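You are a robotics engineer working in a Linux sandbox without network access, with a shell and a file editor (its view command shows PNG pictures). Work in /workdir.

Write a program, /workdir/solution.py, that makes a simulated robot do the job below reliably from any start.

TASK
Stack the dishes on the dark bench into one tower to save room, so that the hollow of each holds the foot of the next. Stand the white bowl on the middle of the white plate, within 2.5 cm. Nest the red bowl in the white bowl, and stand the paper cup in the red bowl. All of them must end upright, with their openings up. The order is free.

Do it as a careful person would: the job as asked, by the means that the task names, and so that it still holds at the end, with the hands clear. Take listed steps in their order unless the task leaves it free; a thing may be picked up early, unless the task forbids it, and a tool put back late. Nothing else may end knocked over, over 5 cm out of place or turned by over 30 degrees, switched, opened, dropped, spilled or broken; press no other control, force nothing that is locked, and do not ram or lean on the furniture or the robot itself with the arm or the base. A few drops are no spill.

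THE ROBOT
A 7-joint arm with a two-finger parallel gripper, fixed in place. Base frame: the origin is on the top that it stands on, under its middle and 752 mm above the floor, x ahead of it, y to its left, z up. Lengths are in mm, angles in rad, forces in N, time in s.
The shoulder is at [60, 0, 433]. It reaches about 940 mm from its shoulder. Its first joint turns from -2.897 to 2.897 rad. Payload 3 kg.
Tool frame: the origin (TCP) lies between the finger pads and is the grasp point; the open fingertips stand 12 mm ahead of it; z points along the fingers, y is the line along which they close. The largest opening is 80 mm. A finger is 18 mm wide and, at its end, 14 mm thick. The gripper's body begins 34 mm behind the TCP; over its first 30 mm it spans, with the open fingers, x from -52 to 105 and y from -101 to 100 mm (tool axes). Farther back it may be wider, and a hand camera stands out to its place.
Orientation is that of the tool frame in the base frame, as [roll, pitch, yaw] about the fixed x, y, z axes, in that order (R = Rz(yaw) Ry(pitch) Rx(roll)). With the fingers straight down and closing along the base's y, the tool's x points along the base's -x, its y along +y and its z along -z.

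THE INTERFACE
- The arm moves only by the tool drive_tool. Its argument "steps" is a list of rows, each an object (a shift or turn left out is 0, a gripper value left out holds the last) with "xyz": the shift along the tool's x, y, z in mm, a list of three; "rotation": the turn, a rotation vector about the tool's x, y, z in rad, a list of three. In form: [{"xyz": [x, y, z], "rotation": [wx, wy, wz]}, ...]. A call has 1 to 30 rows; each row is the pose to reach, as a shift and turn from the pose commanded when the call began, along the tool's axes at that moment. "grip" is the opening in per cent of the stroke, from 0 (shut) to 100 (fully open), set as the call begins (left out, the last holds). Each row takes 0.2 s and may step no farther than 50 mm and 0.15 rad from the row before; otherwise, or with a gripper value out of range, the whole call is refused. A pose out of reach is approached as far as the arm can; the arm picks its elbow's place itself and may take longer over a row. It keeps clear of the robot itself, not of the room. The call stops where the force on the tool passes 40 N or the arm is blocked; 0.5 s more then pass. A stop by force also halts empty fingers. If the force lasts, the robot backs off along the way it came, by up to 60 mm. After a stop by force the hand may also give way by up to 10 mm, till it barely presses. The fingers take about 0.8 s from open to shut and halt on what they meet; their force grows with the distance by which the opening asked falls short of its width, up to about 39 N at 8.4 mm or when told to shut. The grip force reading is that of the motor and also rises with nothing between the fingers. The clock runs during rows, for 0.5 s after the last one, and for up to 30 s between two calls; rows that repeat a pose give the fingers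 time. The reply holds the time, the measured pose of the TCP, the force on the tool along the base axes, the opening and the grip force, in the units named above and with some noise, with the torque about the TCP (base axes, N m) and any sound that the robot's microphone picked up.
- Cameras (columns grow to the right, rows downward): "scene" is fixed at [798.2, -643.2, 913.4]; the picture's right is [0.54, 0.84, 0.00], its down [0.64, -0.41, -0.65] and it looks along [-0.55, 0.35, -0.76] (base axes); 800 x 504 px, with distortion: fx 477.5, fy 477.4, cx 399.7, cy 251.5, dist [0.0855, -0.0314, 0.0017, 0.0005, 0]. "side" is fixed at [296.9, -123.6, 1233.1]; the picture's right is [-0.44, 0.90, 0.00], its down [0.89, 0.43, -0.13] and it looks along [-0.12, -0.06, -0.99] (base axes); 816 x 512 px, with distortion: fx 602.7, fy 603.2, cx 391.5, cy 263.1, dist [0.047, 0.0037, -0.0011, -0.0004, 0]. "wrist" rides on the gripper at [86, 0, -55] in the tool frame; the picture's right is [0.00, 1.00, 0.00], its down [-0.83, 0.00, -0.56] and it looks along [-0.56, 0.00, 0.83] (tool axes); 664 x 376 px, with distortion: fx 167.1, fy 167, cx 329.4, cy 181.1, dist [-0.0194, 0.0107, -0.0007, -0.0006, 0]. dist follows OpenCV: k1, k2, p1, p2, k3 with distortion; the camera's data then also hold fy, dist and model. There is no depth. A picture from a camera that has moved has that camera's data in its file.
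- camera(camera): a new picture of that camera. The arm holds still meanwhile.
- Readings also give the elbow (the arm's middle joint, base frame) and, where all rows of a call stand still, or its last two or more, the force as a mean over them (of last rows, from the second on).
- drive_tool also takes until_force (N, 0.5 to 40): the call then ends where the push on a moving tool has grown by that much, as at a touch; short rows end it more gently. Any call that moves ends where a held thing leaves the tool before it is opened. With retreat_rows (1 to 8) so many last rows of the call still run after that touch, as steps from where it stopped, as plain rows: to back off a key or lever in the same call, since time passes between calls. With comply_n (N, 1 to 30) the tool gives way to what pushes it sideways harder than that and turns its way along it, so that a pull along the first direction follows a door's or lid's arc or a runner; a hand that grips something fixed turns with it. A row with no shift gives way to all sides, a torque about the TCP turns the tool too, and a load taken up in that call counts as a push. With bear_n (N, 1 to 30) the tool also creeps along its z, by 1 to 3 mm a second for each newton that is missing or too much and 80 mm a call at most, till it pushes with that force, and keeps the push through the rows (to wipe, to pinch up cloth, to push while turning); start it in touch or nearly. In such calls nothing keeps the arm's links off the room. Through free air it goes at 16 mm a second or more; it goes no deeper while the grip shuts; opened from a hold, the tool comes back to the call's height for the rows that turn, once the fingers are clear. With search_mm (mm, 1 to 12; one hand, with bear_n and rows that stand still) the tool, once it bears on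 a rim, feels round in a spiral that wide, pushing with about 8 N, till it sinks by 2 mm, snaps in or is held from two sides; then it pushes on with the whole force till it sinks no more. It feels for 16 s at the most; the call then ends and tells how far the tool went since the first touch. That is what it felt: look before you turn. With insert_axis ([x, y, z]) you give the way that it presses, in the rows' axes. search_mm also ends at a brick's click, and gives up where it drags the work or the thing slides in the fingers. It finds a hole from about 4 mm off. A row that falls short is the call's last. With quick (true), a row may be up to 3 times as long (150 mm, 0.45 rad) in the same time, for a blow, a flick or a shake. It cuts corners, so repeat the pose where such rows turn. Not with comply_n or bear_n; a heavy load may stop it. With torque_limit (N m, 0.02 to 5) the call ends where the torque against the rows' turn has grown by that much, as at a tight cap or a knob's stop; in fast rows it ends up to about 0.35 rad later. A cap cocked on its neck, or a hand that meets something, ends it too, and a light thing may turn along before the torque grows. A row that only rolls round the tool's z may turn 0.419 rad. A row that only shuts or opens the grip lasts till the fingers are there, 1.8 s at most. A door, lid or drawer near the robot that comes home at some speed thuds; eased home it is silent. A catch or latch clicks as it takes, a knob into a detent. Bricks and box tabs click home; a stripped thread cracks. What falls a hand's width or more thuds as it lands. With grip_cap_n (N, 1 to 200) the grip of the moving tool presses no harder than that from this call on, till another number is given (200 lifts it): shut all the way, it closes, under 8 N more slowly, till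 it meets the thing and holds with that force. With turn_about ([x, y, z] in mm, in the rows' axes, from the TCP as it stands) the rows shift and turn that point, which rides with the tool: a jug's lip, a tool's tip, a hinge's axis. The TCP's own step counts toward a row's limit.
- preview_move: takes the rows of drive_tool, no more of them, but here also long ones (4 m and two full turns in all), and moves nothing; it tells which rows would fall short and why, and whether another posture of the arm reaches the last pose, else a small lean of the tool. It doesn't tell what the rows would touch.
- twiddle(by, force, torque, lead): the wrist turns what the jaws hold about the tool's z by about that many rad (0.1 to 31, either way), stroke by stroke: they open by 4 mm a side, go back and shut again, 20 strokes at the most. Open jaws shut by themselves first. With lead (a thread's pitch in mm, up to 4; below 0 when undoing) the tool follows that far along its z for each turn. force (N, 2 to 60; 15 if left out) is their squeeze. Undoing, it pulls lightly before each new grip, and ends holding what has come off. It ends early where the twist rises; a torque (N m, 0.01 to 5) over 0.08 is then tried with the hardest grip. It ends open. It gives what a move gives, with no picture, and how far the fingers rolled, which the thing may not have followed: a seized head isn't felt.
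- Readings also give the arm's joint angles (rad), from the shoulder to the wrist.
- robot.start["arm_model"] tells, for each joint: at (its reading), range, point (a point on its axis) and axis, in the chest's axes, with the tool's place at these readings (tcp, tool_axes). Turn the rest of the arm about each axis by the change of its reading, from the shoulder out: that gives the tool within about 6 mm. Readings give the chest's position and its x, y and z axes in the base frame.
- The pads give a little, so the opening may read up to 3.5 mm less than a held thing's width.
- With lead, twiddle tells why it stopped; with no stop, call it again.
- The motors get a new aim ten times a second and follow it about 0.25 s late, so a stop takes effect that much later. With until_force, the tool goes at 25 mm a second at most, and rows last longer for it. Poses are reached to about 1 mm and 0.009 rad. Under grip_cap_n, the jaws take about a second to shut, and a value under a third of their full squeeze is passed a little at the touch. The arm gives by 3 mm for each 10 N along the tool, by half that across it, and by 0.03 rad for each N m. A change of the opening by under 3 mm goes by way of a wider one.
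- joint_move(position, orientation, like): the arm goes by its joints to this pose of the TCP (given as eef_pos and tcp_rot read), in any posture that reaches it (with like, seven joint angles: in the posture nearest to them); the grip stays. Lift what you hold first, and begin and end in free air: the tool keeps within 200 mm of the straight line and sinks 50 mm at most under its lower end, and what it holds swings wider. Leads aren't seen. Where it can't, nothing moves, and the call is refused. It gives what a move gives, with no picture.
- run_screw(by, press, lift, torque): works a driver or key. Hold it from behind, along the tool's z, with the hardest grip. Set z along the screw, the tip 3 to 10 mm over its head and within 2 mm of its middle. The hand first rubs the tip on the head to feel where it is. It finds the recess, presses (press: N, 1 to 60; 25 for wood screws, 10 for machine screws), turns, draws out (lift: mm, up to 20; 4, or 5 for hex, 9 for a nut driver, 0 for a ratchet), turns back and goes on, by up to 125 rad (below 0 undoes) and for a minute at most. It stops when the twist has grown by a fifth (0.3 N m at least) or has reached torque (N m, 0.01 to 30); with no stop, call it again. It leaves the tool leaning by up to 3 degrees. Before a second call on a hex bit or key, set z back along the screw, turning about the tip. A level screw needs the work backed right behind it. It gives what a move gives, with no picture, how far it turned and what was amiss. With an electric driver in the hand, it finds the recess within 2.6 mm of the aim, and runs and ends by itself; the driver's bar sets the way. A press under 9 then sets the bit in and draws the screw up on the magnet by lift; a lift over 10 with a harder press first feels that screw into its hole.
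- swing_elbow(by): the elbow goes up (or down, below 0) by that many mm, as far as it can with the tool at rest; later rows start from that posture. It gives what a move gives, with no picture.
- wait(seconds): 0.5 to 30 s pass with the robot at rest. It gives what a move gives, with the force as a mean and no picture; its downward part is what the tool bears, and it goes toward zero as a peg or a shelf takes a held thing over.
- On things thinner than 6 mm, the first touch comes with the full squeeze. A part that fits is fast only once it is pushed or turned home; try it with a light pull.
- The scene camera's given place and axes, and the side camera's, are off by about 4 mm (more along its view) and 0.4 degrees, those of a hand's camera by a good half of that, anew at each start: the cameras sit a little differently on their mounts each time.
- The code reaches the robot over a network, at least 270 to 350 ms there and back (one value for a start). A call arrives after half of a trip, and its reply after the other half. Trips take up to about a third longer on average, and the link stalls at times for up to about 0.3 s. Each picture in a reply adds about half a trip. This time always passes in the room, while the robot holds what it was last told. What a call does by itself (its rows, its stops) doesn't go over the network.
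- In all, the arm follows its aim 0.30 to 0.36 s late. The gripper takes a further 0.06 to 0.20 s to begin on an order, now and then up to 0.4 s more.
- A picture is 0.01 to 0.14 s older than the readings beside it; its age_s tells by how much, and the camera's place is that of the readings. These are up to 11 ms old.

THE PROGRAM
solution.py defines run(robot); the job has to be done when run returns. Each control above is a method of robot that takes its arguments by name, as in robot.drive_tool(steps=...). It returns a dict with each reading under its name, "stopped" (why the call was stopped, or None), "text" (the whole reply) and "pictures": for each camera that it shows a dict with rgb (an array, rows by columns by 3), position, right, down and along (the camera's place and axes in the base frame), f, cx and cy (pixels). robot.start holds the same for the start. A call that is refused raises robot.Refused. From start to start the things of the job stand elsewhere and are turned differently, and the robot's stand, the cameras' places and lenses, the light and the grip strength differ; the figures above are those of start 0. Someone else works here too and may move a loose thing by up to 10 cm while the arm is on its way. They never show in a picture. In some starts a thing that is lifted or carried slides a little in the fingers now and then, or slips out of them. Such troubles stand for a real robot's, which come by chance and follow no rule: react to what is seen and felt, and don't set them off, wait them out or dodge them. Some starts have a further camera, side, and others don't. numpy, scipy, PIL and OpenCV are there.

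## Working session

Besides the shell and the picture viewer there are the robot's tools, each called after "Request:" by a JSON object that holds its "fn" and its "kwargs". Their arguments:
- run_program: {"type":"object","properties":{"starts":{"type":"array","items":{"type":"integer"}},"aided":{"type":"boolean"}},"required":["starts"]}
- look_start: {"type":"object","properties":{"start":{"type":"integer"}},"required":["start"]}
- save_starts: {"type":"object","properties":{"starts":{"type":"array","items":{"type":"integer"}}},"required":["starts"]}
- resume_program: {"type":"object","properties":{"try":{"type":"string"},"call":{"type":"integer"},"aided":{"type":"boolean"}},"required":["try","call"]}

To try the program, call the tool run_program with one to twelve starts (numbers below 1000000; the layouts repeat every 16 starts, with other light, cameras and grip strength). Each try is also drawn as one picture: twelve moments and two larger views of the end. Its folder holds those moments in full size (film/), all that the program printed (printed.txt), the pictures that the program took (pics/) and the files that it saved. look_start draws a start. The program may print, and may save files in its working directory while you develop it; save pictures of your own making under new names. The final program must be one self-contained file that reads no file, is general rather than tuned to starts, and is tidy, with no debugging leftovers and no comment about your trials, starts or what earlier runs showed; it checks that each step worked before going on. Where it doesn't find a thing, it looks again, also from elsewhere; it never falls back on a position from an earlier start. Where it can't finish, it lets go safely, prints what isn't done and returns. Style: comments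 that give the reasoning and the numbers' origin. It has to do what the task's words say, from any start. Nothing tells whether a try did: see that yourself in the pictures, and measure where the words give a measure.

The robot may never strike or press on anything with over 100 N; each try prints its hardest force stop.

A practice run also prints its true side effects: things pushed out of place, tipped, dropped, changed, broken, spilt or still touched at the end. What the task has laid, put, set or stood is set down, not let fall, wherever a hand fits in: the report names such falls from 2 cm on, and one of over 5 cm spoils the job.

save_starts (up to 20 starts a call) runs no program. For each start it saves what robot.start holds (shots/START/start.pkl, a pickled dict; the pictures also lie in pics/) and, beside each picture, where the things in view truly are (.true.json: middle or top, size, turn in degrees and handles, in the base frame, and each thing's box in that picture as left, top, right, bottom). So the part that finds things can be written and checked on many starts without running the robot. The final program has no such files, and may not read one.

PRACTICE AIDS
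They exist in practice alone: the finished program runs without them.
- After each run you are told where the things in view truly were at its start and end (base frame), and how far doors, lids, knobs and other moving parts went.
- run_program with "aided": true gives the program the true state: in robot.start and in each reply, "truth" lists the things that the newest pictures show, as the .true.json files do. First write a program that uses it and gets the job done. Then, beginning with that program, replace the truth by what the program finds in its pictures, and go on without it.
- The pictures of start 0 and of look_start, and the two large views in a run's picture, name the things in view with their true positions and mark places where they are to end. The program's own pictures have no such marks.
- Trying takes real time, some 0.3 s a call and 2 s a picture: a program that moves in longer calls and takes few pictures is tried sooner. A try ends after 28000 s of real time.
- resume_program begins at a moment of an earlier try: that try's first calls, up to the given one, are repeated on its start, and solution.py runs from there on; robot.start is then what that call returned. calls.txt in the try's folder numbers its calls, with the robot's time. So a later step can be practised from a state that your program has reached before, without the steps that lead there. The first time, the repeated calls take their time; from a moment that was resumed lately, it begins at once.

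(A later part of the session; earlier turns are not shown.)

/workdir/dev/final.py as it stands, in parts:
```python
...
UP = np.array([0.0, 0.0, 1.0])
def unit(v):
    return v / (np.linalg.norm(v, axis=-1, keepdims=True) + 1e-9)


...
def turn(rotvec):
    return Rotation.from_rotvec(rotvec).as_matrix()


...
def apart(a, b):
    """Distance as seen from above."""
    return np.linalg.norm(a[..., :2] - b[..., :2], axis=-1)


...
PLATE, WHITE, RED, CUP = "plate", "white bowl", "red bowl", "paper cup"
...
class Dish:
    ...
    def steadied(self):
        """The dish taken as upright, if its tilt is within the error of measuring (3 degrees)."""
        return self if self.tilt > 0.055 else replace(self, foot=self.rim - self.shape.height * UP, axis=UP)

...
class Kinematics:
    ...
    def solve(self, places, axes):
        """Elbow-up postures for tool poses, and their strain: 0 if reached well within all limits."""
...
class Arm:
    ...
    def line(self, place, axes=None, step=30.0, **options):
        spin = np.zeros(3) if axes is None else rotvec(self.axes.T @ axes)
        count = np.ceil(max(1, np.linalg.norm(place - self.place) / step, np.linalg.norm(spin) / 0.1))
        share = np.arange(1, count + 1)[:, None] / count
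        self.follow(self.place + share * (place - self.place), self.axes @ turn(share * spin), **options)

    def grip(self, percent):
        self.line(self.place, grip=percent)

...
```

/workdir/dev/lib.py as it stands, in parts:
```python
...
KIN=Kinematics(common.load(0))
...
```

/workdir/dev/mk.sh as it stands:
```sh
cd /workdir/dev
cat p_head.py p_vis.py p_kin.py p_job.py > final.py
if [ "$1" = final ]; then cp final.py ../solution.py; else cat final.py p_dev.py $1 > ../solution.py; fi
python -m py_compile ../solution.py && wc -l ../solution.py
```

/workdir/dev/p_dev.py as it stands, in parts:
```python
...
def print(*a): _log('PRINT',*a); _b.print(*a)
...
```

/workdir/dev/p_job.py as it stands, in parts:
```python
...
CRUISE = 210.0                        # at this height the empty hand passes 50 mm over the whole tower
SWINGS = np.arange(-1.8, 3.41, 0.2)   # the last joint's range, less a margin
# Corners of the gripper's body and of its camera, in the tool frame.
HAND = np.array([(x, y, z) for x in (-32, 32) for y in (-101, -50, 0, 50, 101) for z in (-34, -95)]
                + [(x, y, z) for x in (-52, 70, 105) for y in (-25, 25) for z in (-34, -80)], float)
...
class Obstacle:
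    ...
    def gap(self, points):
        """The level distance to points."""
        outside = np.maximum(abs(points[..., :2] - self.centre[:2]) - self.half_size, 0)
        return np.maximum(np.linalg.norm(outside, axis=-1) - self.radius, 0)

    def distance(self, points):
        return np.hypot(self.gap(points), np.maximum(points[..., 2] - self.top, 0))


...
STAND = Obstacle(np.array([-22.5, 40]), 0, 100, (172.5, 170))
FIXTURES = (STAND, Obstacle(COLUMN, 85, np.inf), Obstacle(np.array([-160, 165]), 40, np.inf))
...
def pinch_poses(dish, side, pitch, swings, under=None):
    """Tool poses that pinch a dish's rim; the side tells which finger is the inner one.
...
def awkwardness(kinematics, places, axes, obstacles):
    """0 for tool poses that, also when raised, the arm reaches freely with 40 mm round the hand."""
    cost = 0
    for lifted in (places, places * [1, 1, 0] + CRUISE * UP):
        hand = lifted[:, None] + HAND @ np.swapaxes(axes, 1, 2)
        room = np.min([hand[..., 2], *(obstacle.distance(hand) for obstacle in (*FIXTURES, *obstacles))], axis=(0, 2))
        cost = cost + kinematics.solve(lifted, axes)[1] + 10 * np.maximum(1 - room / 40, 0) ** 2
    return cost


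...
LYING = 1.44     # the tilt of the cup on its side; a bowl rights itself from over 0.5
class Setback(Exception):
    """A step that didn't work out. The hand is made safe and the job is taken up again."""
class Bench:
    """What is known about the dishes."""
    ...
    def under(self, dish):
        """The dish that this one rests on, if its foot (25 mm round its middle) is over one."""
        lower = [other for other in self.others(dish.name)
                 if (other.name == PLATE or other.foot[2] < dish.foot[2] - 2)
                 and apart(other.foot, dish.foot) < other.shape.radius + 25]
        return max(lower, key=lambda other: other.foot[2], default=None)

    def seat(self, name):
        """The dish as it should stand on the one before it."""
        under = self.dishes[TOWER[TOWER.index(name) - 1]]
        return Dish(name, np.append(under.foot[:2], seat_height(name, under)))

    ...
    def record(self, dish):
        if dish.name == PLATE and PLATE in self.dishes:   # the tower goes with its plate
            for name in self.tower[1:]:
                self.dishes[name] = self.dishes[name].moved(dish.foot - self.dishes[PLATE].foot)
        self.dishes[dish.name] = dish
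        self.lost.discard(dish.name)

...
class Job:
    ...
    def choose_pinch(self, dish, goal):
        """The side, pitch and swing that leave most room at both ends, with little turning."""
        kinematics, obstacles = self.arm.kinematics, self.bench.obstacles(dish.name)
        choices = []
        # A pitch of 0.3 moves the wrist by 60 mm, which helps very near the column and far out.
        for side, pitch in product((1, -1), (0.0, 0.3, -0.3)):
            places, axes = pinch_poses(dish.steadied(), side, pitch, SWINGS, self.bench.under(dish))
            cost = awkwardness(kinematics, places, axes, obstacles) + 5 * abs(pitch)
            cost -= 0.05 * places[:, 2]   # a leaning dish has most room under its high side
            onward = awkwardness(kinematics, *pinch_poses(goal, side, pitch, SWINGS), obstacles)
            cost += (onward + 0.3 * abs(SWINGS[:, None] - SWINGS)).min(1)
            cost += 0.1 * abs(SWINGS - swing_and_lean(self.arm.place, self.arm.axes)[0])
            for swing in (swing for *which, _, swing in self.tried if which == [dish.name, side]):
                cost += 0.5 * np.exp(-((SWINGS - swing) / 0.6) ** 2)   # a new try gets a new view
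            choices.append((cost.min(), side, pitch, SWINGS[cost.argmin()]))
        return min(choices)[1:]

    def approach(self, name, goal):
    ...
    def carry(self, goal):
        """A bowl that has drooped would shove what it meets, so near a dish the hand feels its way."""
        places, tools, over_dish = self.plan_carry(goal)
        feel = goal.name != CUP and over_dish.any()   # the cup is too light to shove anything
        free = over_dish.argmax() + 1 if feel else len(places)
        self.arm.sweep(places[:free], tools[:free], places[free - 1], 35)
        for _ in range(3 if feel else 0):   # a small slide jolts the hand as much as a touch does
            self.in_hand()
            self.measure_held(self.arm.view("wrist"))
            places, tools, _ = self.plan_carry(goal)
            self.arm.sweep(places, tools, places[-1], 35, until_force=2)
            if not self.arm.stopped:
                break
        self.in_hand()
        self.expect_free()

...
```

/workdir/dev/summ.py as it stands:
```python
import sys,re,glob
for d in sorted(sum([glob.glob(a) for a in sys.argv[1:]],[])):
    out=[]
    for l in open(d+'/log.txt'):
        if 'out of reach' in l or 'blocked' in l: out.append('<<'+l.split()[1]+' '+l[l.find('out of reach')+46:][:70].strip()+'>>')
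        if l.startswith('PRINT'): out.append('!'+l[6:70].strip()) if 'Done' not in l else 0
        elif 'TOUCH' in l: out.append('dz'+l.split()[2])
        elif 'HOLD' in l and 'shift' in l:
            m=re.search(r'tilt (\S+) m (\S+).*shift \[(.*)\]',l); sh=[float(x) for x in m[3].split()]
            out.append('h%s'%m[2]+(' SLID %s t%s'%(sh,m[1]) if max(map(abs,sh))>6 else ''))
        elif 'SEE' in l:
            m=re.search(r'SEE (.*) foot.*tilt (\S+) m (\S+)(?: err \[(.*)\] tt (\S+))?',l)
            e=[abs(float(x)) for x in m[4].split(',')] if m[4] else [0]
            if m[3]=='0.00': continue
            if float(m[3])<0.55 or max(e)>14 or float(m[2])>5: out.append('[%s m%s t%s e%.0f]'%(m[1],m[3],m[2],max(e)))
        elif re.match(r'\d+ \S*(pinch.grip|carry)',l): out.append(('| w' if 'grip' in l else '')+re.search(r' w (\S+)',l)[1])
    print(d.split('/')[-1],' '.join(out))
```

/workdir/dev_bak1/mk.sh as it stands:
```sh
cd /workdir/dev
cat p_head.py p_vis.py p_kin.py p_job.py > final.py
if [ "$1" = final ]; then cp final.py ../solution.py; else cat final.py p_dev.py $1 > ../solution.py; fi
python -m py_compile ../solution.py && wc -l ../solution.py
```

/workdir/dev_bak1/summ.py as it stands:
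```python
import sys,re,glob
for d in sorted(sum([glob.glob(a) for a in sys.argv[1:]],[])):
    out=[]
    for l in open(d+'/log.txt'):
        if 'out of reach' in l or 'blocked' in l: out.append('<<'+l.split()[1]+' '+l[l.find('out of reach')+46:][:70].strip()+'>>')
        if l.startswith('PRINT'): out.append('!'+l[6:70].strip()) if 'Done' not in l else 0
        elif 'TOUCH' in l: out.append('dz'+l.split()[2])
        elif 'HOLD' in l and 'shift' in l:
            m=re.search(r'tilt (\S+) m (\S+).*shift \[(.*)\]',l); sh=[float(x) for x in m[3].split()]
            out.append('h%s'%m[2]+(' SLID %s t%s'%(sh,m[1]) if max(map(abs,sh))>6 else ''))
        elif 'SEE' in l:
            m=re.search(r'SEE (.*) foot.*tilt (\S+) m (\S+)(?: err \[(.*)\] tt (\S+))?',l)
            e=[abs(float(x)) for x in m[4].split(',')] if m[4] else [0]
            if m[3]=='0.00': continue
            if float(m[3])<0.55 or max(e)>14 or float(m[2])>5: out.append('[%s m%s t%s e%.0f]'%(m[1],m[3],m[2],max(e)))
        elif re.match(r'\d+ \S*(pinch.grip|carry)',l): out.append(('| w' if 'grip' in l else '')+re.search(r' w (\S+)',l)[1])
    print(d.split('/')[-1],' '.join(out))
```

```bash
cd /workdir && sh dev/mk.sh && grep -v "best" runs/027_start342/log.txt | grep -A14 "HOLD paper" | head -24 | cut -c1-200
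```

```text
1136 ../solution.py
   HOLD paper cup foot [293.8, 303.8, -0.0] tilt 0.0 m 0.85 err [0.8, -0.2, -0.0] tt 0 
42 advance.carry 95.0 [410.1, 249.0, 176.6] F [0.6, 1.1, -0.1] T [0.01, 0.06, 0.01] w 0.0 24.9 [0.7, 0.23, -0.07, 2.54, 0.07, 0.5, -1.47] stopped in row 9: the held thing left the tool; the commanded 
PRINT Setback: the paper cup slipped out of the fingers.
43 let_go.release.grip 96.7 [407.7, 250.6, 174.4] F [-0.12, 0.15, -0.21] T [0.03, 0.01, -0.04] w 23.9 0.1 [0.7, 0.24, -0.07, 2.54, 0.07, 0.49, -1.47]  
44 let_go.release.withdraw 98.4 [413.1, 252.3, 219.9] F [0.4, -0.5, -0.9] T [0.01, 0.02, 0.05] w 23.9 0.1 [0.69, 0.12, -0.07, 2.53, 0.04, 0.62, -1.45]  
45 let_go.release.withdraw 99.9 [413.2, 253.0, 268.9] F [-0.7, -0.1, 0.9] T [-0.02, 0.04, -0.01] w 48.0 0.1 [0.69, 0.0, -0.07, 2.52, 0.02, 0.75, -1.44]  
46 PIC scene
47 PIC side
48 PIC wrist
   SEE paper cup foot [292.9, 301.7, 1.4] tilt 0.4 m 0.89 err [1.3, -1.3, 1.4] tt 0
49 advance.approach.travel 107.5 [282.8, 355.9, 203.3] F [-0.2, 0.5, -0.5] T [0.01, -0.03, 0.01] w 48.0 0.1 [0.87, 0.13, 0.14, 2.59, -0.21, 0.53, -2.12]  
50 PIC wrist
   SEE paper cup foot [294.2, 303.9, 2.0] tilt 0.2 m 0.96 err [2.0, 1.0, 2.0] tt 0
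   SEE paper cup foot [294.2, 303.9, 0.0] tilt 0.2 m 0.96 err [2.0, 1.0, -0.0] tt 0
51 advance.approach 109.9 [285.4, 350.1, 141.5] F [-0.7, -0.9, -0.5] T [0.01, 0.01, -0.05] w 48.0 0.0 [0.93, 0.31, 0.05, 2.58, -0.3, 0.36, -2.05]  
--
   HOLD paper cup foot [293.7, 303.6, -0.0] tilt 0.0 m 0.93 err [1.7, 0.6, -0.0] tt 0 
55 advance.carry 119.5 [533.4, 139.5, 217.2] F [1.5, -0.1, 0.5] T [0.02, -0.02, 0.06] w 3.6 36.0 [0.5, 0.26, -0.19, 2.35, -0.08, 0.63, -2.25]  
56 PIC wrist
   HOLD paper cup foot [514.3, 105.2, 122.5] tilt 0.8 m 0.82 err [0.3, -0.6, -1.5] tt 1 shift [ 0.5 -2.6  1.3]
   SEE plate foot [510.8, 105.9, 0.0] tilt 0.0 m 0.94 err [-0.2, -0.1, 0.0] tt 0
   SEE red bowl foot [508.6, 104.2, 30.0] tilt 0.0 m 0.87 err [-0.4, 0.2, 0.0] tt 0
57 advance.lower.lower 121.8 [526.7, 139.3, 217.9] F [0.1, 0.0, -0.2] T [0.01, -0.01, -0.03] w 3.6 35.5 [0.5, 0.24, -0.19, 2.38, -0.08, 0.63, -2.24]  
58 advance.lower.lower 125.7 [527.4, 138.5, 151.2] F [0.2, 0.9, -0.6] T [0.01, -0.02, 0.04] w 3.6 35.9 [0.48, 0.41, -0.16, 2.36, -0.06, 0.48, -2.25]  
```

Request:
{"fn": "run_program", "kwargs": {"starts": [348,349,350,351,352,353,354,355,356,357,358,362], "aided": true}}

```text
start 348: the program ran to its end; ended at 146 s after 63 calls; force stops 0; side effects: none; picture: runs/030_start348/film.png
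truly, at the start (base frame, mm): basting bowl middle [258.0, 540.0, 34.0], turned -73.0 degrees; serving plate middle [315.0, 181.0, 13.0], turned -12.0 degrees; dip bowl middle [424.0, -89.0, 34.0], turned -39.0 degrees; paper cup middle [191.0, -185.0, 56.0], turned 19.0 degrees
truly, at the end (base frame, mm): basting bowl middle [316.0, 180.0, 39.0], turned -109.0 degrees; serving plate middle [315.0, 181.0, 13.0], turned -12.0 degrees; dip bowl middle [317.0, 181.0, 64.0], turned 11.0 degrees; paper cup middle [316.0, 181.0, 94.0], turned 95.0 degrees
Done: plate, white bowl, red bowl and paper cup stand in one tower.

start 349: the program ran to its end; ended at 158 s after 61 calls; force stops 0; side effects: none; picture: runs/030_start349/film.png
truly, at the start (base frame, mm): basting bowl middle [18.0, -481.0, 34.0], turned 176.0 degrees; serving plate middle [224.0, -241.0, 13.0], turned -81.0 degrees; dip bowl middle [53.0, 312.0, 34.0], turned 38.0 degrees; paper cup middle [363.0, 129.0, 56.0], turned -76.0 degrees; lifting hook middle [418.0, -578.0, 7.0], turned -94.0 degrees; frying pot middle [738.0, -478.0, 194.0], turned 93.0 degrees
truly, at the end (base frame, mm): basting bowl middle [225.0, -241.0, 39.0], turned -142.0 degrees; serving plate middle [224.0, -241.0, 13.0], turned -81.0 degrees; dip bowl middle [224.0, -238.0, 64.0], turned -104.0 degrees; paper cup middle [224.0, -237.0, 94.0], turned -148.0 degrees; lifting hook middle [418.0, -578.0, 7.0], turned -94.0 degrees
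truly, parts that move: yellow lighter trigger slides from 0 (shut) to 9 (open) mm: -0 at the start, -0 to -0 on the way, -0 at the end
Done: plate, white bowl, red bowl and paper cup stand in one tower.

start 350: the program ran to its end; ended at 137 s after 58 calls; force stops 0; side effects: none; picture: runs/030_start350/film.png
truly, at the start (base frame, mm): basting bowl middle [400.0, 49.0, 34.0], turned -74.0 degrees; serving plate middle [535.0, 295.0, 13.0], turned 53.0 degrees; dip bowl middle [683.0, 609.0, 34.0], turned 46.0 degrees; paper cup middle [750.0, 119.0, 56.0], turned -148.0 degrees
truly, at the end (base frame, mm): basting bowl middle [536.0, 294.0, 39.0], turned -51.0 degrees; serving plate middle [535.0, 295.0, 13.0], turned 53.0 degrees; dip bowl middle [539.0, 296.0, 64.0], turned 33.0 degrees; paper cup middle [538.0, 297.0, 94.0], turned -127.0 degrees
truly, parts that move: yellow lighter trigger slides from 0 (shut) to 9 (open) mm: -0 at the start, -0 to -0 on the way, -0 at the end
Done: plate, white bowl, red bowl and paper cup stand in one tower.

start 351: the program ran to its end; ended at 142 s after 55 calls; force stops 0; side effects: none; picture: runs/030_start351/film.png
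truly, at the start (base frame, mm): basting bowl middle [189.0, -406.0, 34.0], turned 114.0 degrees; serving plate middle [358.0, -83.0, 13.0], turned -28.0 degrees; dip bowl middle [102.0, 372.0, 34.0], turned -23.0 degrees; paper cup middle [396.0, 194.0, 56.0], turned -166.0 degrees; lifting hook middle [468.0, -528.0, 7.0], turned -94.0 degrees; frying pot middle [788.0, -428.0, 194.0], turned 93.0 degrees
truly, at the end (base frame, mm): basting bowl middle [359.0, -81.0, 39.0], turned 172.0 degrees; serving plate middle [358.0, -83.0, 13.0], turned -28.0 degrees; dip bowl middle [360.0, -80.0, 64.0], turned -122.0 degrees; paper cup middle [361.0, -82.0, 94.0], turned 151.0 degrees; lifting hook middle [468.0, -528.0, 7.0], turned -94.0 degrees
truly, parts that move: yellow lighter trigger slides from 0 (shut) to 9 (open) mm: -0 at the start, -0 to -0 on the way, -0 at the end
Done: plate, white bowl, red bowl and paper cup stand in one tower.

start 352: the program ran to its end; ended at 136 s after 56 calls; force stops 0; side effects: none; picture: runs/030_start352/film.png
truly, at the start (base frame, mm): basting bowl middle [277.0, 105.0, 34.0], turned 10.0 degrees; serving plate middle [101.0, -313.0, 13.0], turned -40.0 degrees; dip bowl middle [296.0, -630.0, 34.0], turned -141.0 degrees; paper cup middle [97.0, -630.0, 56.0], turned -72.0 degrees
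truly, at the end (base frame, mm): basting bowl middle [101.0, -309.0, 39.0], turned -94.0 degrees; serving plate middle [101.0, -313.0, 13.0], turned -40.0 degrees; dip bowl middle [98.0, -309.0, 64.0], turned -151.0 degrees; paper cup middle [94.0, -308.0, 94.0], turned -63.0 degrees
truly, parts that move: yellow lighter trigger slides from 0 (shut) to 9 (open) mm: -0 at the start, -0 to -0 on the way, -0 at the end
Done: plate, white bowl, red bowl and paper cup stand in one tower.

start 353: the program ran to its end; ended at 133 s after 60 calls; force stops 0; side effects: none; picture: runs/030_start353/film.png
truly, at the start (base frame, mm): basting bowl middle [180.0, 360.0, 34.0], turned -53.0 degrees; serving plate middle [440.0, 34.0, 13.0], turned 139.0 degrees; dip bowl middle [569.0, -201.0, 34.0], turned -63.0 degrees; paper cup middle [335.0, -145.0, 56.0], turned -140.0 degrees
truly, at the end (base frame, mm): basting bowl middle [439.0, 35.0, 39.0], turned -108.0 degrees; serving plate middle [440.0, 34.0, 13.0], turned 139.0 degrees; dip bowl middle [436.0, 34.0, 64.0], turned -39.0 degrees; paper cup middle [437.0, 30.0, 94.0], turned -108.0 degrees
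truly, parts that move: yellow lighter trigger slides from 0 (shut) to 9 (open) mm: -0 at the start, -0 to -0 on the way, -0 at the end
Done: plate, white bowl, red bowl and paper cup stand in one tower.

start 354: the program ran to its end; ended at 126 s after 54 calls; force stops 0; side effects: none; picture: runs/030_start354/film.png
truly, at the start (base frame, mm): basting bowl middle [306.0, 157.0, 34.0], turned 9.0 degrees; serving plate middle [399.0, 448.0, 13.0], turned 122.0 degrees; dip bowl middle [649.0, 662.0, 34.0], turned -60.0 degrees; paper cup middle [705.0, 378.0, 56.0], turned 162.0 degrees
truly, at the end (base frame, mm): basting bowl middle [397.0, 445.0, 39.0], turned 23.0 degrees; serving plate middle [399.0, 448.0, 13.0], turned 122.0 degrees; dip bowl middle [398.0, 449.0, 64.0], turned -34.0 degrees; paper cup middle [398.0, 450.0, 94.0], turned -171.0 degrees
truly, parts that move: yellow lighter trigger slides from 0 (shut) to 9 (open) mm: -0 at the start, -0 to -0 on the way, -0 at the end
Done: plate, white bowl, red bowl and paper cup stand in one tower.

start 355: the program ran to its end; ended at 131 s after 56 calls; force stops 0; side effects: none; picture: runs/030_start355/film.png
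truly, at the start (base frame, mm): basting bowl middle [371.0, 280.0, 34.0], turned 30.0 degrees; serving plate middle [325.0, -198.0, 13.0], turned -169.0 degrees; dip bowl middle [391.0, -463.0, 34.0], turned -27.0 degrees; paper cup middle [37.0, -354.0, 56.0], turned -129.0 degrees
truly, at the end (base frame, mm): basting bowl middle [327.0, -199.0, 39.0], turned -44.0 degrees; serving plate middle [325.0, -198.0, 13.0], turned -169.0 degrees; dip bowl middle [325.0, -199.0, 64.0], turned -5.0 degrees; paper cup middle [323.0, -203.0, 94.0], turned -71.0 degrees
truly, parts that move: yellow lighter trigger slides from 0 (shut) to 9 (open) mm: -0 at the start, -0 to -0 on the way, -0 at the end
Done: plate, white bowl, red bowl and paper cup stand in one tower.

start 356: the program ran to its end; ended at 145 s after 60 calls; force stops 0; side effects: none; picture: runs/030_start356/film.png
truly, at the start (base frame, mm): basting bowl middle [59.0, 511.0, 34.0], turned -94.0 degrees; serving plate middle [336.0, 195.0, 13.0], turned -1.0 degrees; dip bowl middle [625.0, -49.0, 34.0], turned -161.0 degrees; paper cup middle [390.0, -177.0, 56.0], turned 31.0 degrees
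truly, at the end (base frame, mm): basting bowl middle [336.0, 196.0, 39.0], turned -140.0 degrees; serving plate middle [336.0, 195.0, 13.0], turned -1.0 degrees; dip bowl middle [337.0, 197.0, 64.0], turned -120.0 degrees; paper cup middle [334.0, 198.0, 94.0], turned 87.0 degrees
truly, parts that move: yellow lighter trigger slides from 0 (shut) to 9 (open) mm: -0 at the start, -0 to -0 on the way, -0 at the end
Done: plate, white bowl, red bowl and paper cup stand in one tower.

start 357: the program ran to its end; ended at 153 s after 61 calls; force stops 0; side effects: none; picture: runs/030_start357/film.png
truly, at the start (base frame, mm): basting bowl middle [57.0, 363.0, 34.0], turned 117.0 degrees; serving plate middle [318.0, 78.0, 13.0], turned -24.0 degrees; dip bowl middle [433.0, -308.0, 34.0], turned -42.0 degrees; paper cup middle [168.0, -306.0, 56.0], turned -20.0 degrees
truly, at the end (base frame, mm): basting bowl middle [320.0, 78.0, 39.0], turned 50.0 degrees; serving plate middle [318.0, 78.0, 13.0], turned -24.0 degrees; dip bowl middle [320.0, 78.0, 64.0], turned 16.0 degrees; paper cup middle [318.0, 80.0, 94.0], turned 71.0 degrees
truly, parts that move: yellow lighter trigger slides from 0 (shut) to 9 (open) mm: -0 at the start, -0 to -0 on the way, -0 at the end
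Done: plate, white bowl, red bowl and paper cup stand in one tower.

start 358: the program ran to its end; ended at 156 s after 66 calls; force stops 0; side effects: none; picture: runs/030_start358/film.png
truly, at the start (base frame, mm): basting bowl middle [641.0, 341.0, 34.0], turned -25.0 degrees; serving plate middle [511.0, 106.0, 13.0], turned 63.0 degrees; dip bowl middle [208.0, -249.0, 34.0], turned -149.0 degrees; paper cup middle [293.0, 304.0, 56.0], turned -8.0 degrees
truly, at the end (base frame, mm): basting bowl middle [512.0, 102.0, 39.0], turned -47.0 degrees; serving plate middle [511.0, 106.0, 13.0], turned 63.0 degrees; dip bowl middle [509.0, 102.0, 64.0], turned -76.0 degrees; paper cup middle [510.0, 101.0, 94.0], turned -60.0 degrees
Done: plate, white bowl, red bowl and paper cup stand in one tower.

start 362: the program ran to its end; ended at 133 s after 56 calls; force stops 0; side effects: none; picture: runs/030_start362/film.png
truly, at the start (base frame, mm): basting bowl middle [283.0, 317.0, 34.0], turned -141.0 degrees; serving plate middle [266.0, -31.0, 13.0], turned -101.0 degrees; dip bowl middle [391.0, -302.0, 34.0], turned 73.0 degrees; paper cup middle [121.0, -272.0, 56.0], turned 26.0 degrees
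truly, at the end (base frame, mm): basting bowl middle [264.0, -32.0, 39.0], turned 160.0 degrees; serving plate middle [266.0, -31.0, 13.0], turned -101.0 degrees; dip bowl middle [261.0, -32.0, 64.0], turned 111.0 degrees; paper cup middle [260.0, -29.0, 94.0], turned 100.0 degrees
truly, parts that move: yellow lighter trigger slides from 0 (shut) to 9 (open) mm: -0 at the start, -0 to -0 on the way, -0 at the end
Done: plate, white bowl, red bowl and paper cup stand in one tower.
```

```bash
cd /workdir && python dev/summ.py 'runs/030_*' | cut -c1-260; echo; grep -c "carry.*stopped" runs/030_*/log.txt | tr '\n' ' '; echo; grep -h "carry.*stopped" runs/030_*/log.txt | cut -c1-190
```

```text
030_start348 | w10.1 10.1 h0.81 10.1 h0.75 dz0.7 | w11.4 11.4 h0.87 11.4 h0.79 dz7.4 | w4.7 4.6 h0.73 SLID [2.1, -7.5, -0.8] t2.8 dz-0.7
030_start349 | w10.0 10.0 h0.76 10.0 h0.77 dz-0.8 | w11.6 11.5 h0.83 SLID [3.9, -6.2, -1.3] t2.1 11.6 h0.74 dz6.9 | w3.3 3.3 h0.78 dz-2.4
030_start350 | w11.6 11.6 h0.74 11.6 h0.79 dz0.0 | w11.6 11.6 h0.86 11.6 h0.81 dz7.5 | w4.6 4.6 h0.81 dz-0.4
030_start351 | w10.1 10.1 h0.78 10.1 h0.79 dz0.4 | w11.5 12.3 h0.91 SLID [2.0, -9.3, 2.4] t6.3 11.2 h0.83 dz8.5 | w2.6 2.6 h0.82 dz-1.3
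030_start352 | w10.5 10.5 h0.79 10.5 h0.80 dz2.4 | w11.4 11.3 h0.74 11.3 h0.81 dz10.1 | w2.7 2.7 h0.80 dz-1.1
030_start353 | w10.3 10.3 h0.78 9.9 h0.79 dz1.4 | w10.8 10.8 h0.83 10.8 h0.79 dz6.7 | w4.1 2.9 h0.73 dz0.0
030_start354 | w10.4 10.4 h0.74 10.4 h0.78 dz1.0 | w10.5 10.5 h0.86 10.5 h0.80 dz6.4 | w2.7 2.7 h0.80 dz-1.8
030_start355 [white bowl m0.87 t0.0 e14] | w11.5 11.5 h0.77 11.5 h0.72 dz0.4 | w11.4 11.4 h0.75 11.4 h0.87 dz8.0 | w4.0 4.0 h0.64 dz1.2
030_start356 | w11.5 11.5 h0.81 11.5 h0.69 dz1.1 | w10.1 10.1 h0.80 10.1 h0.84 dz6.0 | w2.7 2.5 h0.77 dz-0.4
030_start357 | w11.2 11.2 h0.76 11.2 h0.85 dz0.7 | w10.2 10.2 h0.86 10.2 h0.79 dz6.3 | w4.2 4.2 h0.83 dz-3.0
030_start358 | w10.0 10.0 h0.88 22.9 h0.85 SLID [4.5, 26.7, 15.6] t20.2 13.6 h0.85 13.6 h0.76 dz0.7 | w9.7 9.7 h0.77 9.7 h0.81 dz6.3 | w2.9 2.9 h0.82 dz-1.9
030_start362 | w9.9 9.9 h0.82 9.9 h0.68 dz1.8 | w11.4 11.4 h0.77 11.4 h0.78 dz9.5 | w4.8 4.8 h0.80 dz-2.3

runs/030_start348/log.txt:0 runs/030_start349/log.txt:0 runs/030_start350/log.txt:0 runs/030_start351/log.txt:0 runs/030_start352/log.txt:0 runs/030_start353/log.txt:0 runs/030_start354/log.txt:0 runs/030_start355/log.txt:0 runs/030_start356/log.txt:0 runs/030_start357/log.txt:0 runs/030_start358/log.txt:2 runs/030_start362/log.txt:0 
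12 advance.carry 27.4 [581.7, 359.2, 108.7] F [0.2, 0.3, 0.6] T [0.0, 0.02, -0.01] w 22.9 0.3 [0.53, 0.8, 0.13, 1.77, -0.62, 0.72, 0.63] stopped in row 3: the force on the tool changed by as
14 advance.carry 29.9 [581.7, 359.3, 110.3] F [0.6, -0.8, -2.0] T [0.21, 0.08, -0.01] w 13.6 28.5 [0.52, 0.79, 0.13, 1.77, -0.61, 0.72, 0.62] stopped in row 2: the force on the tool changed 
```

```bash
cd /workdir && grep -v "best" runs/030_start358/log.txt | sed -n 18,40p | cut -c1-200; cat dev/t6.py; cat dev/lib.py; cat dev/ls.py
```

```text
9 advance.pinch.grip 21.9 [602.9, 401.3, 49.6] F [0.53, -0.23, 0.66] T [-0.14, -0.06, 0.11] w 10.0 27.5 [0.57, 1.03, 0.13, 1.49, -0.62, 0.76, 0.6]  
   HOLD white bowl foot [638.2, 340.2, -0.0] tilt 0.0 m 0.90 err [-2.8, -0.8, -0.0] tt 0 
10 advance.carry 24.1 [586.7, 372.1, 93.2] F [-0.1, 0.5, -2.2] T [0.22, 0.13, -0.01] w 10.0 27.8 [0.54, 0.86, 0.14, 1.7, -0.62, 0.73, 0.61]  
11 PIC wrist
   HOLD white bowl foot [616.8, 309.7, 41.2] tilt 0.4 m 0.88 err [-2.2, -0.5, -0.8] tt 1 shift [3.2 1.3 1.4]
12 advance.carry 27.4 [581.7, 359.2, 108.7] F [0.2, 0.3, 0.6] T [0.0, 0.02, -0.01] w 22.9 0.3 [0.53, 0.8, 0.13, 1.77, -0.62, 0.72, 0.63] stopped in row 3: the force on the tool changed by as much as w
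13 PIC wrist
   HOLD white bowl foot [597.5, 312.6, 34.3] tilt 20.2 m 0.85 err [-2.5, -1.5, 0.2] tt 21 shift [ 4.5 26.7 15.6]
14 advance.carry 29.9 [581.7, 359.3, 110.3] F [0.6, -0.8, -2.0] T [0.21, 0.08, -0.01] w 13.6 28.5 [0.52, 0.79, 0.13, 1.77, -0.61, 0.72, 0.62] stopped in row 2: the force on the tool changed by as much
15 PIC wrist
   HOLD white bowl foot [597.1, 314.8, 39.1] tilt 20.7 m 0.85 err [-2.7, -1.5, -0.0] tt 21 shift [-0.7  0.3 -3.9]
16 advance.carry 41.7 [504.6, 170.7, 112.4] F [-0.3, -0.7, -2.9] T [0.21, 0.05, 0.02] w 13.6 28.1 [0.63, 0.56, -0.1, 2.23, -0.89, 0.77, 1.09]  
17 PIC wrist
   HOLD white bowl foot [514.4, 102.4, 63.7] tilt 0.6 m 0.76 err [-2.6, 0.0, 1.7] tt 0 shift [-1.  -0.8 -1. ]
   SEE plate foot [509.7, 103.4, 0.0] tilt 0.0 m 0.82 err [-1.3, -2.6, 0.0] tt 0
18 advance.lower.lower 44.0 [500.3, 172.2, 112.5] F [0.8, -0.2, -2.8] T [0.2, 0.02, 0.02] w 13.6 27.8 [0.63, 0.56, -0.1, 2.24, -0.89, 0.77, 1.1]  
19 advance.lower.lower 46.9 [498.8, 171.8, 71.6] F [-0.1, 0.4, -3.4] T [0.19, 0.06, 0.05] w 13.6 27.9 [0.64, 0.67, -0.12, 2.19, -0.92, 0.72, 1.16]  
20 advance.lower.lower 50.0 [499.5, 171.4, 54.4] F [0.2, -0.5, -3.8] T [0.23, 0.06, -0.01] w 13.2 28.5 [0.64, 0.72, -0.12, 2.17, -0.93, 0.7, 1.18] stopped in row 11: the force on the tool changed by a
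   TOUCH dz 0.7 True
21 advance.release.grip 51.8 [499.7, 171.5, 54.8] F [-0.01, -0.09, -1.05] T [-0.01, 0.01, 0.01] w 24.3 0.1 [0.64, 0.72, -0.12, 2.16, -0.93, 0.7, 1.18]  
22 advance.release.withdraw 53.5 [492.7, 197.3, 90.9] F [-0.3, 0.1, -0.3] T [0.03, -0.01, 0.01] w 24.3 0.0 [0.66, 0.63, -0.08, 2.19, -0.87, 0.78, 1.14]  
23 advance.release.withdraw 54.9 [491.6, 198.0, 141.3] F [-0.7, 0.5, 1.2] T [0.0, 0.02, 0.01] w 48.5 0.1 [0.65, 0.49, -0.06, 2.25, -0.83, 0.84, 1.07]  
   SEE white bowl foot [509.7, 103.4, 5.0] tilt 0.0 m 0.00 err [-7.3, 1.4, -57.0] tt 0
from lib import *
import time
np.set_printoptions(precision=1,suppress=True)
def bench_of(e):
    b=Bench(); b.dishes={k:Dish(k,*v) for k,v in e['dishes'].items()}; b.tower=list(e['tower']); b.lost=set(e['lost']); return b
ims=[]
for run,ns in(('017_start200',(78,79,80)),('017_start201',(83,84,85)),('017_start206',(96,97,98)),('017_start202',(78,79,80))):
    L=log(run); b=bench_of(L[ns[0]])
    for n in ns:
        e=L[n]; v=view_of(e); t=time.process_time(); d=b.search([v],CUP); T=e['truth']['paper cup']
        print(run,e['cam'],'%.2f'%d.match,'tilt %.0f/%d'%(np.degrees(d.tilt),T['tilt']),d.middle-T['centre'],'%.1fs'%(time.process_time()-t))
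        ims.append((draw(e,[d],crop=np.array(T['centre'])),run+e['cam']))
sheet(ims,'/workdir/dev/s.png',cols=3,sc=0.65)
import glob,pickle,sys,re
exec(''.join(open('/workdir/dev/'+f).read() for f in('p_head.py','p_vis.py','p_kin.py','p_job.py')))
import common
from logsheet import sheet
TN={'white bowl':'basting bowl','red bowl':'dip bowl','paper cup':'paper cup','plate':'serving plate'}
KIN=Kinematics(common.load(0))
def log(run): return {e['n']:e for e in pickle.load(open(f'/workdir/runs/{run}/log.pkl','rb'))}
def view_of(e):
    w=e['cam']=='wrist'; return View(e['pic'],KIN.balls(e.get('q'),e['p'],e['R'],e['width'],w),w)
def true(e,n): return Dish(n,np.array(e['truth'][TN[n]]['centre'])-UP*SHAPES[n].height/2)
def draw(e,dishes,others=(),zoom=2,crop=None):
    v=view_of(e); im=cv2.resize(e['pic']['rgb'][:,:,::-1],None,fx=zoom,fy=zoom,interpolation=cv2.INTER_CUBIC)
    for d,col in zip(dishes,((0,200,0),(0,0,255),(255,0,0),(0,200,255))):
        if d is None: continue
        P,N,K,S=d.outline(v.eye,72); u,w,seen=v.project(P); ok=S&seen&v.clear(P,[o for o in others if o.name!=d.name])
        for a,b in zip(u[ok],w[ok]): cv2.circle(im,(int((a+.5)*zoom),int((b+.5)*zoom)),1,col,-1)
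    if crop is not None:
        u,w,_=v.project(crop[None]); h,wd=im.shape[:2]; x=int(np.clip(u[0]*zoom-332,0,wd-664)); y=int(np.clip(w[0]*zoom-188,0,h-376)); im=im[y:y+376,x:x+664]
    return np.ascontiguousarray(im)
import sys,pickle; sys.path.insert(0,'/workdir/dev')
from logsheet import sheet
L=pickle.load(open(sys.argv[1]+'/log.pkl','rb')); ns=[int(x) for x in sys.argv[2].split(',')]
sheet([(e['pic']['rgb'][:,:,::-1],e['tag']) for e in L if e['n'] in ns],'/workdir/dev/s.png',cols=int(sys.argv[3]) if len(sys.argv)>3 else 3,sc=0.9)
```

```bash
cd /workdir && python - <<'E'
s=open('dev/p_job.py').read()
s=s.replace("for _ in range(3 if feel else 0):","for _ in range(4 if feel else 0):")
old=s[s.index("        # A pitch of 0.3 moves the wrist"):s.index("            places, axes = pinch_poses(dish.steadied(), side, pitch")]
new='''        # A pitch of 0.3 moves the wrist by 60 mm, which helps very near the column and far out.
        # On a toppled cup it takes half of the right angle, so that the hand stays off the bench.
        pitches = (0.0, 0.3, -0.3) if dish.tilt < 0.7 else (0.5, -0.5, 0.75, -0.75)
        for side, pitch in product((1, -1), pitches):
'''
s=s.replace(old,new)
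open('dev/p_job.py','w').write(s)
E
cat > dev/t7.py <<'E'
from lib import *
import json
np.set_printoptions(precision=2,suppress=True,linewidth=200)
def costs(b,dish,goal,pitches):
    obstacles=b.obstacles(dish.name); out=[]
    for side,pitch in product((1,-1),pitches):
        P,A=pinch_poses(dish,side,pitch,SWINGS,b.under(dish))
        c=awkwardness(KIN,P,A,obstacles)
        hand=P[:,None]+HAND@np.swapaxes(A,1,2); room=np.min([hand[...,2],*(o.distance(hand) for o in (*FIXTURES,*obstacles))],axis=(0,2))
        st=KIN.solve(P,A)[1]
        on=(awkwardness(KIN,*pinch_poses(goal,side,pitch,SWINGS),obstacles)).min()
        k=np.argmin(c+on-0.05*P[:,2]); out.append((c[k]+on+5*abs(pitch)-0.05*P[k,2],pitch,c[k],room[k],st[k],on))
    return min(out)
rng=np.random.default_rng(0)
for plate in ([351,-87],[535,295],[266,-31],[101,-313],[624,100],[399,448]):
    b=Bench(); p=np.array(plate+[0.])
    for n,z in((PLATE,0),(WHITE,5),(RED,30)): b.record(Dish(n,p+z*UP))
    goal=b.seat(CUP); row=[]
    for k in range(8):
        while 1:
            a,h=rng.uniform(0,2*np.pi,2); m=p+rng.uniform(180,260)*np.array([np.cos(a),np.sin(a),0])
            if STAND.gap(m)>60: break
        ax=turn(LYING*np.array([np.cos(h),np.sin(h),0]))@UP
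        d=Dish(CUP,m+37*UP-56*ax,ax); r=costs(b,d,goal,(0.5,-0.5,0.75,-0.75))
        row.append('p%.2f c%.0f room%.0f st%.0f on%.0f'%r[1:])
    print(plate,' | '.join(row))
E
cd dev && python t7.py
```

```text
[351, -87] p-0.50 c8 room5 st0 on0 | p0.75 c5 room14 st0 on2 | p0.50 c13 room-5 st0 on0 | p0.50 c10 room0 st0 on0 | p-0.50 c2 room22 st0 on0 | p0.50 c11 room0 st0 on0 | p-0.50 c2 room22 st0 on0 | p-0.50 c2 room24 st0 on0
[535, 295] p-0.50 c2 room23 st0 on0 | p-0.50 c5 room13 st0 on0 | p0.50 c10 room0 st0 on0 | p-0.50 c9 room2 st0 on0 | p-0.50 c8 room10 st0 on0 | p-0.50 c1 room26 st0 on0 | p0.50 c10 room0 st0 on0 | p-0.75 c476 room17 st364 on5
[266, -31] p0.75 c6 room9 st0 on2 | p0.75 c24 room-14 st0 on2 | p-0.50 c2 room24 st0 on3 | p0.75 c11 room0 st0 on2 | p-0.50 c1 room25 st0 on3 | p-0.50 c2 room23 st0 on3 | p-0.50 c1 room25 st0 on3 | p0.75 c2 room22 st0 on2
[101, -313] p-0.50 c1 room25 st0 on0 | p-0.50 c2 room23 st0 on1 | p-0.50 c10 room0 st0 on1 | p-0.50 c1 room25 st0 on0 | p0.75 c3 room21 st0 on2 | p-0.50 c10 room4 st0 on1 | p0.50 c11 room0 st0 on0 | p0.75 c5 room12 st0 on2
[624, 100] p0.50 c10 room0 st0 on0 | p-0.50 c1 room25 st0 on0 | p0.50 c10 room-0 st0 on0 | p-0.75 c1680 room-13 st905 on5 | p-0.50 c1 room25 st0 on0 | p0.50 c10 room0 st0 on0 | p-0.50 c7 room8 st0 on0 | p-0.75 c856 room-13 st447 on5
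[399, 448] p-0.50 c6 room15 st0 on0 | p-0.50 c2 room23 st0 on0 | p-0.50 c1 room25 st0 on0 | p-0.75 c1669 room-86 st686 on5 | p-0.50 c2 room20 st0 on0 | p-0.50 c1 room25 st0 on0 | p-0.75 c1823 room-18 st902 on5 | p0.75 c3 room17 st0 on2
```

```bash
cd /workdir && python - <<'E'
s=open('dev/p_job.py').read()
s=s.replace('''    """0 for tool poses that, also when raised, the arm reaches freely with 40 mm round the hand."""
''','''    """0 for tool poses that, also when raised, the arm reaches freely with 40 mm round the hand.

    It passes HOPELESS where the hand would touch something or fall short by 2 cm.
    """
''')
s=s.replace("+ 10 * np.maximum(1 - room / 40, 0) ** 2\n","+ 10 * np.maximum(1 - room / 40, 0) ** 2 + 5 * np.maximum(10 - room, 0)\n")
s=s.replace('''SWINGS = np.arange(-1.8, 3.41, 0.2)   # the last joint's range, less a margin
''','''SWINGS = np.arange(-1.8, 3.41, 0.2)   # the last joint's range, less a margin
HOPELESS = 45.0                       # see awkwardness
''')
s=s.replace('''            cost = awkwardness(kinematics, places, axes, obstacles) + 5 * abs(pitch)
''','''            cost = awkwardness(kinematics, places, axes, obstacles)
            cost = np.where(cost < HOPELESS, cost + 5 * abs(pitch), np.inf)
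''')
s=s.replace('''        return min(choices)[1:]
''','''        cost, *choice = min(choices)
        if np.isinf(cost):
            self.bench.lost.add(dish.name)   # it may have been seen wrongly
            raise Setback(f"the hand can't get at the {dish.name}")
        return choice
''')
open('dev/p_job.py','w').write(s)
E
cat > dev/x_cup.py <<'E'

_carry=Job.carry; _DROPPED=set()
def carry(self,goal):
    a=self.arm; name=goal.name
    if name!=CUP or name in _DROPPED: return _carry(self,goal)
    _DROPPED.add(name)
    rng=np.random.default_rng(int(abs(a.robot.start['eef_pos'][0]*10+a.robot.start['pictures']['scene']['position'][0]*100))); short=rng.choice([25,50,80,110,140,170])
    fol=a.follow
    def follow(P,A,**o):
        del a.follow
        d=apart(P,P[-1]); k=int(np.argmax(d<=short+25)); P=P.copy()
        if k: f=(short+25-d[k])/(d[k-1]-d[k]); P[k]=P[k]+f*(P[k-1]-P[k])
        fol(P[:k+1],A[:k+1]); print('DROP',name,short); a.line(P[k]+unit(P[-1]-P[k])*[1,1,0]*45,step=25,grip=35); a.grip(0)
    a.follow=follow
    return _carry(self,goal)
Job.carry=carry
E
sh dev/mk.sh x_cup.py; cd dev; python t_plan.py 2>&1 | tail -20 | cut -c1-200
```

```text
1163 ../solution.py
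Traceback (most recent call last):
  File "/workdir/dev/t_plan.py", line 22, in <module>
    for i in range(16): plan(i)
                        ~~~~^^^
  File "/workdir/dev/t_plan.py", line 16, in plan
    j.carry(g); q,s=KIN.solve(S['P'],S['A']); z=S['P'][:,2]-p[2]
    ~~~~~~~^^^
  File "<string>", line 988, in carry
  File "<string>", line 542, in view
AttributeError: 'Rb' object has no attribute 'camera'
```

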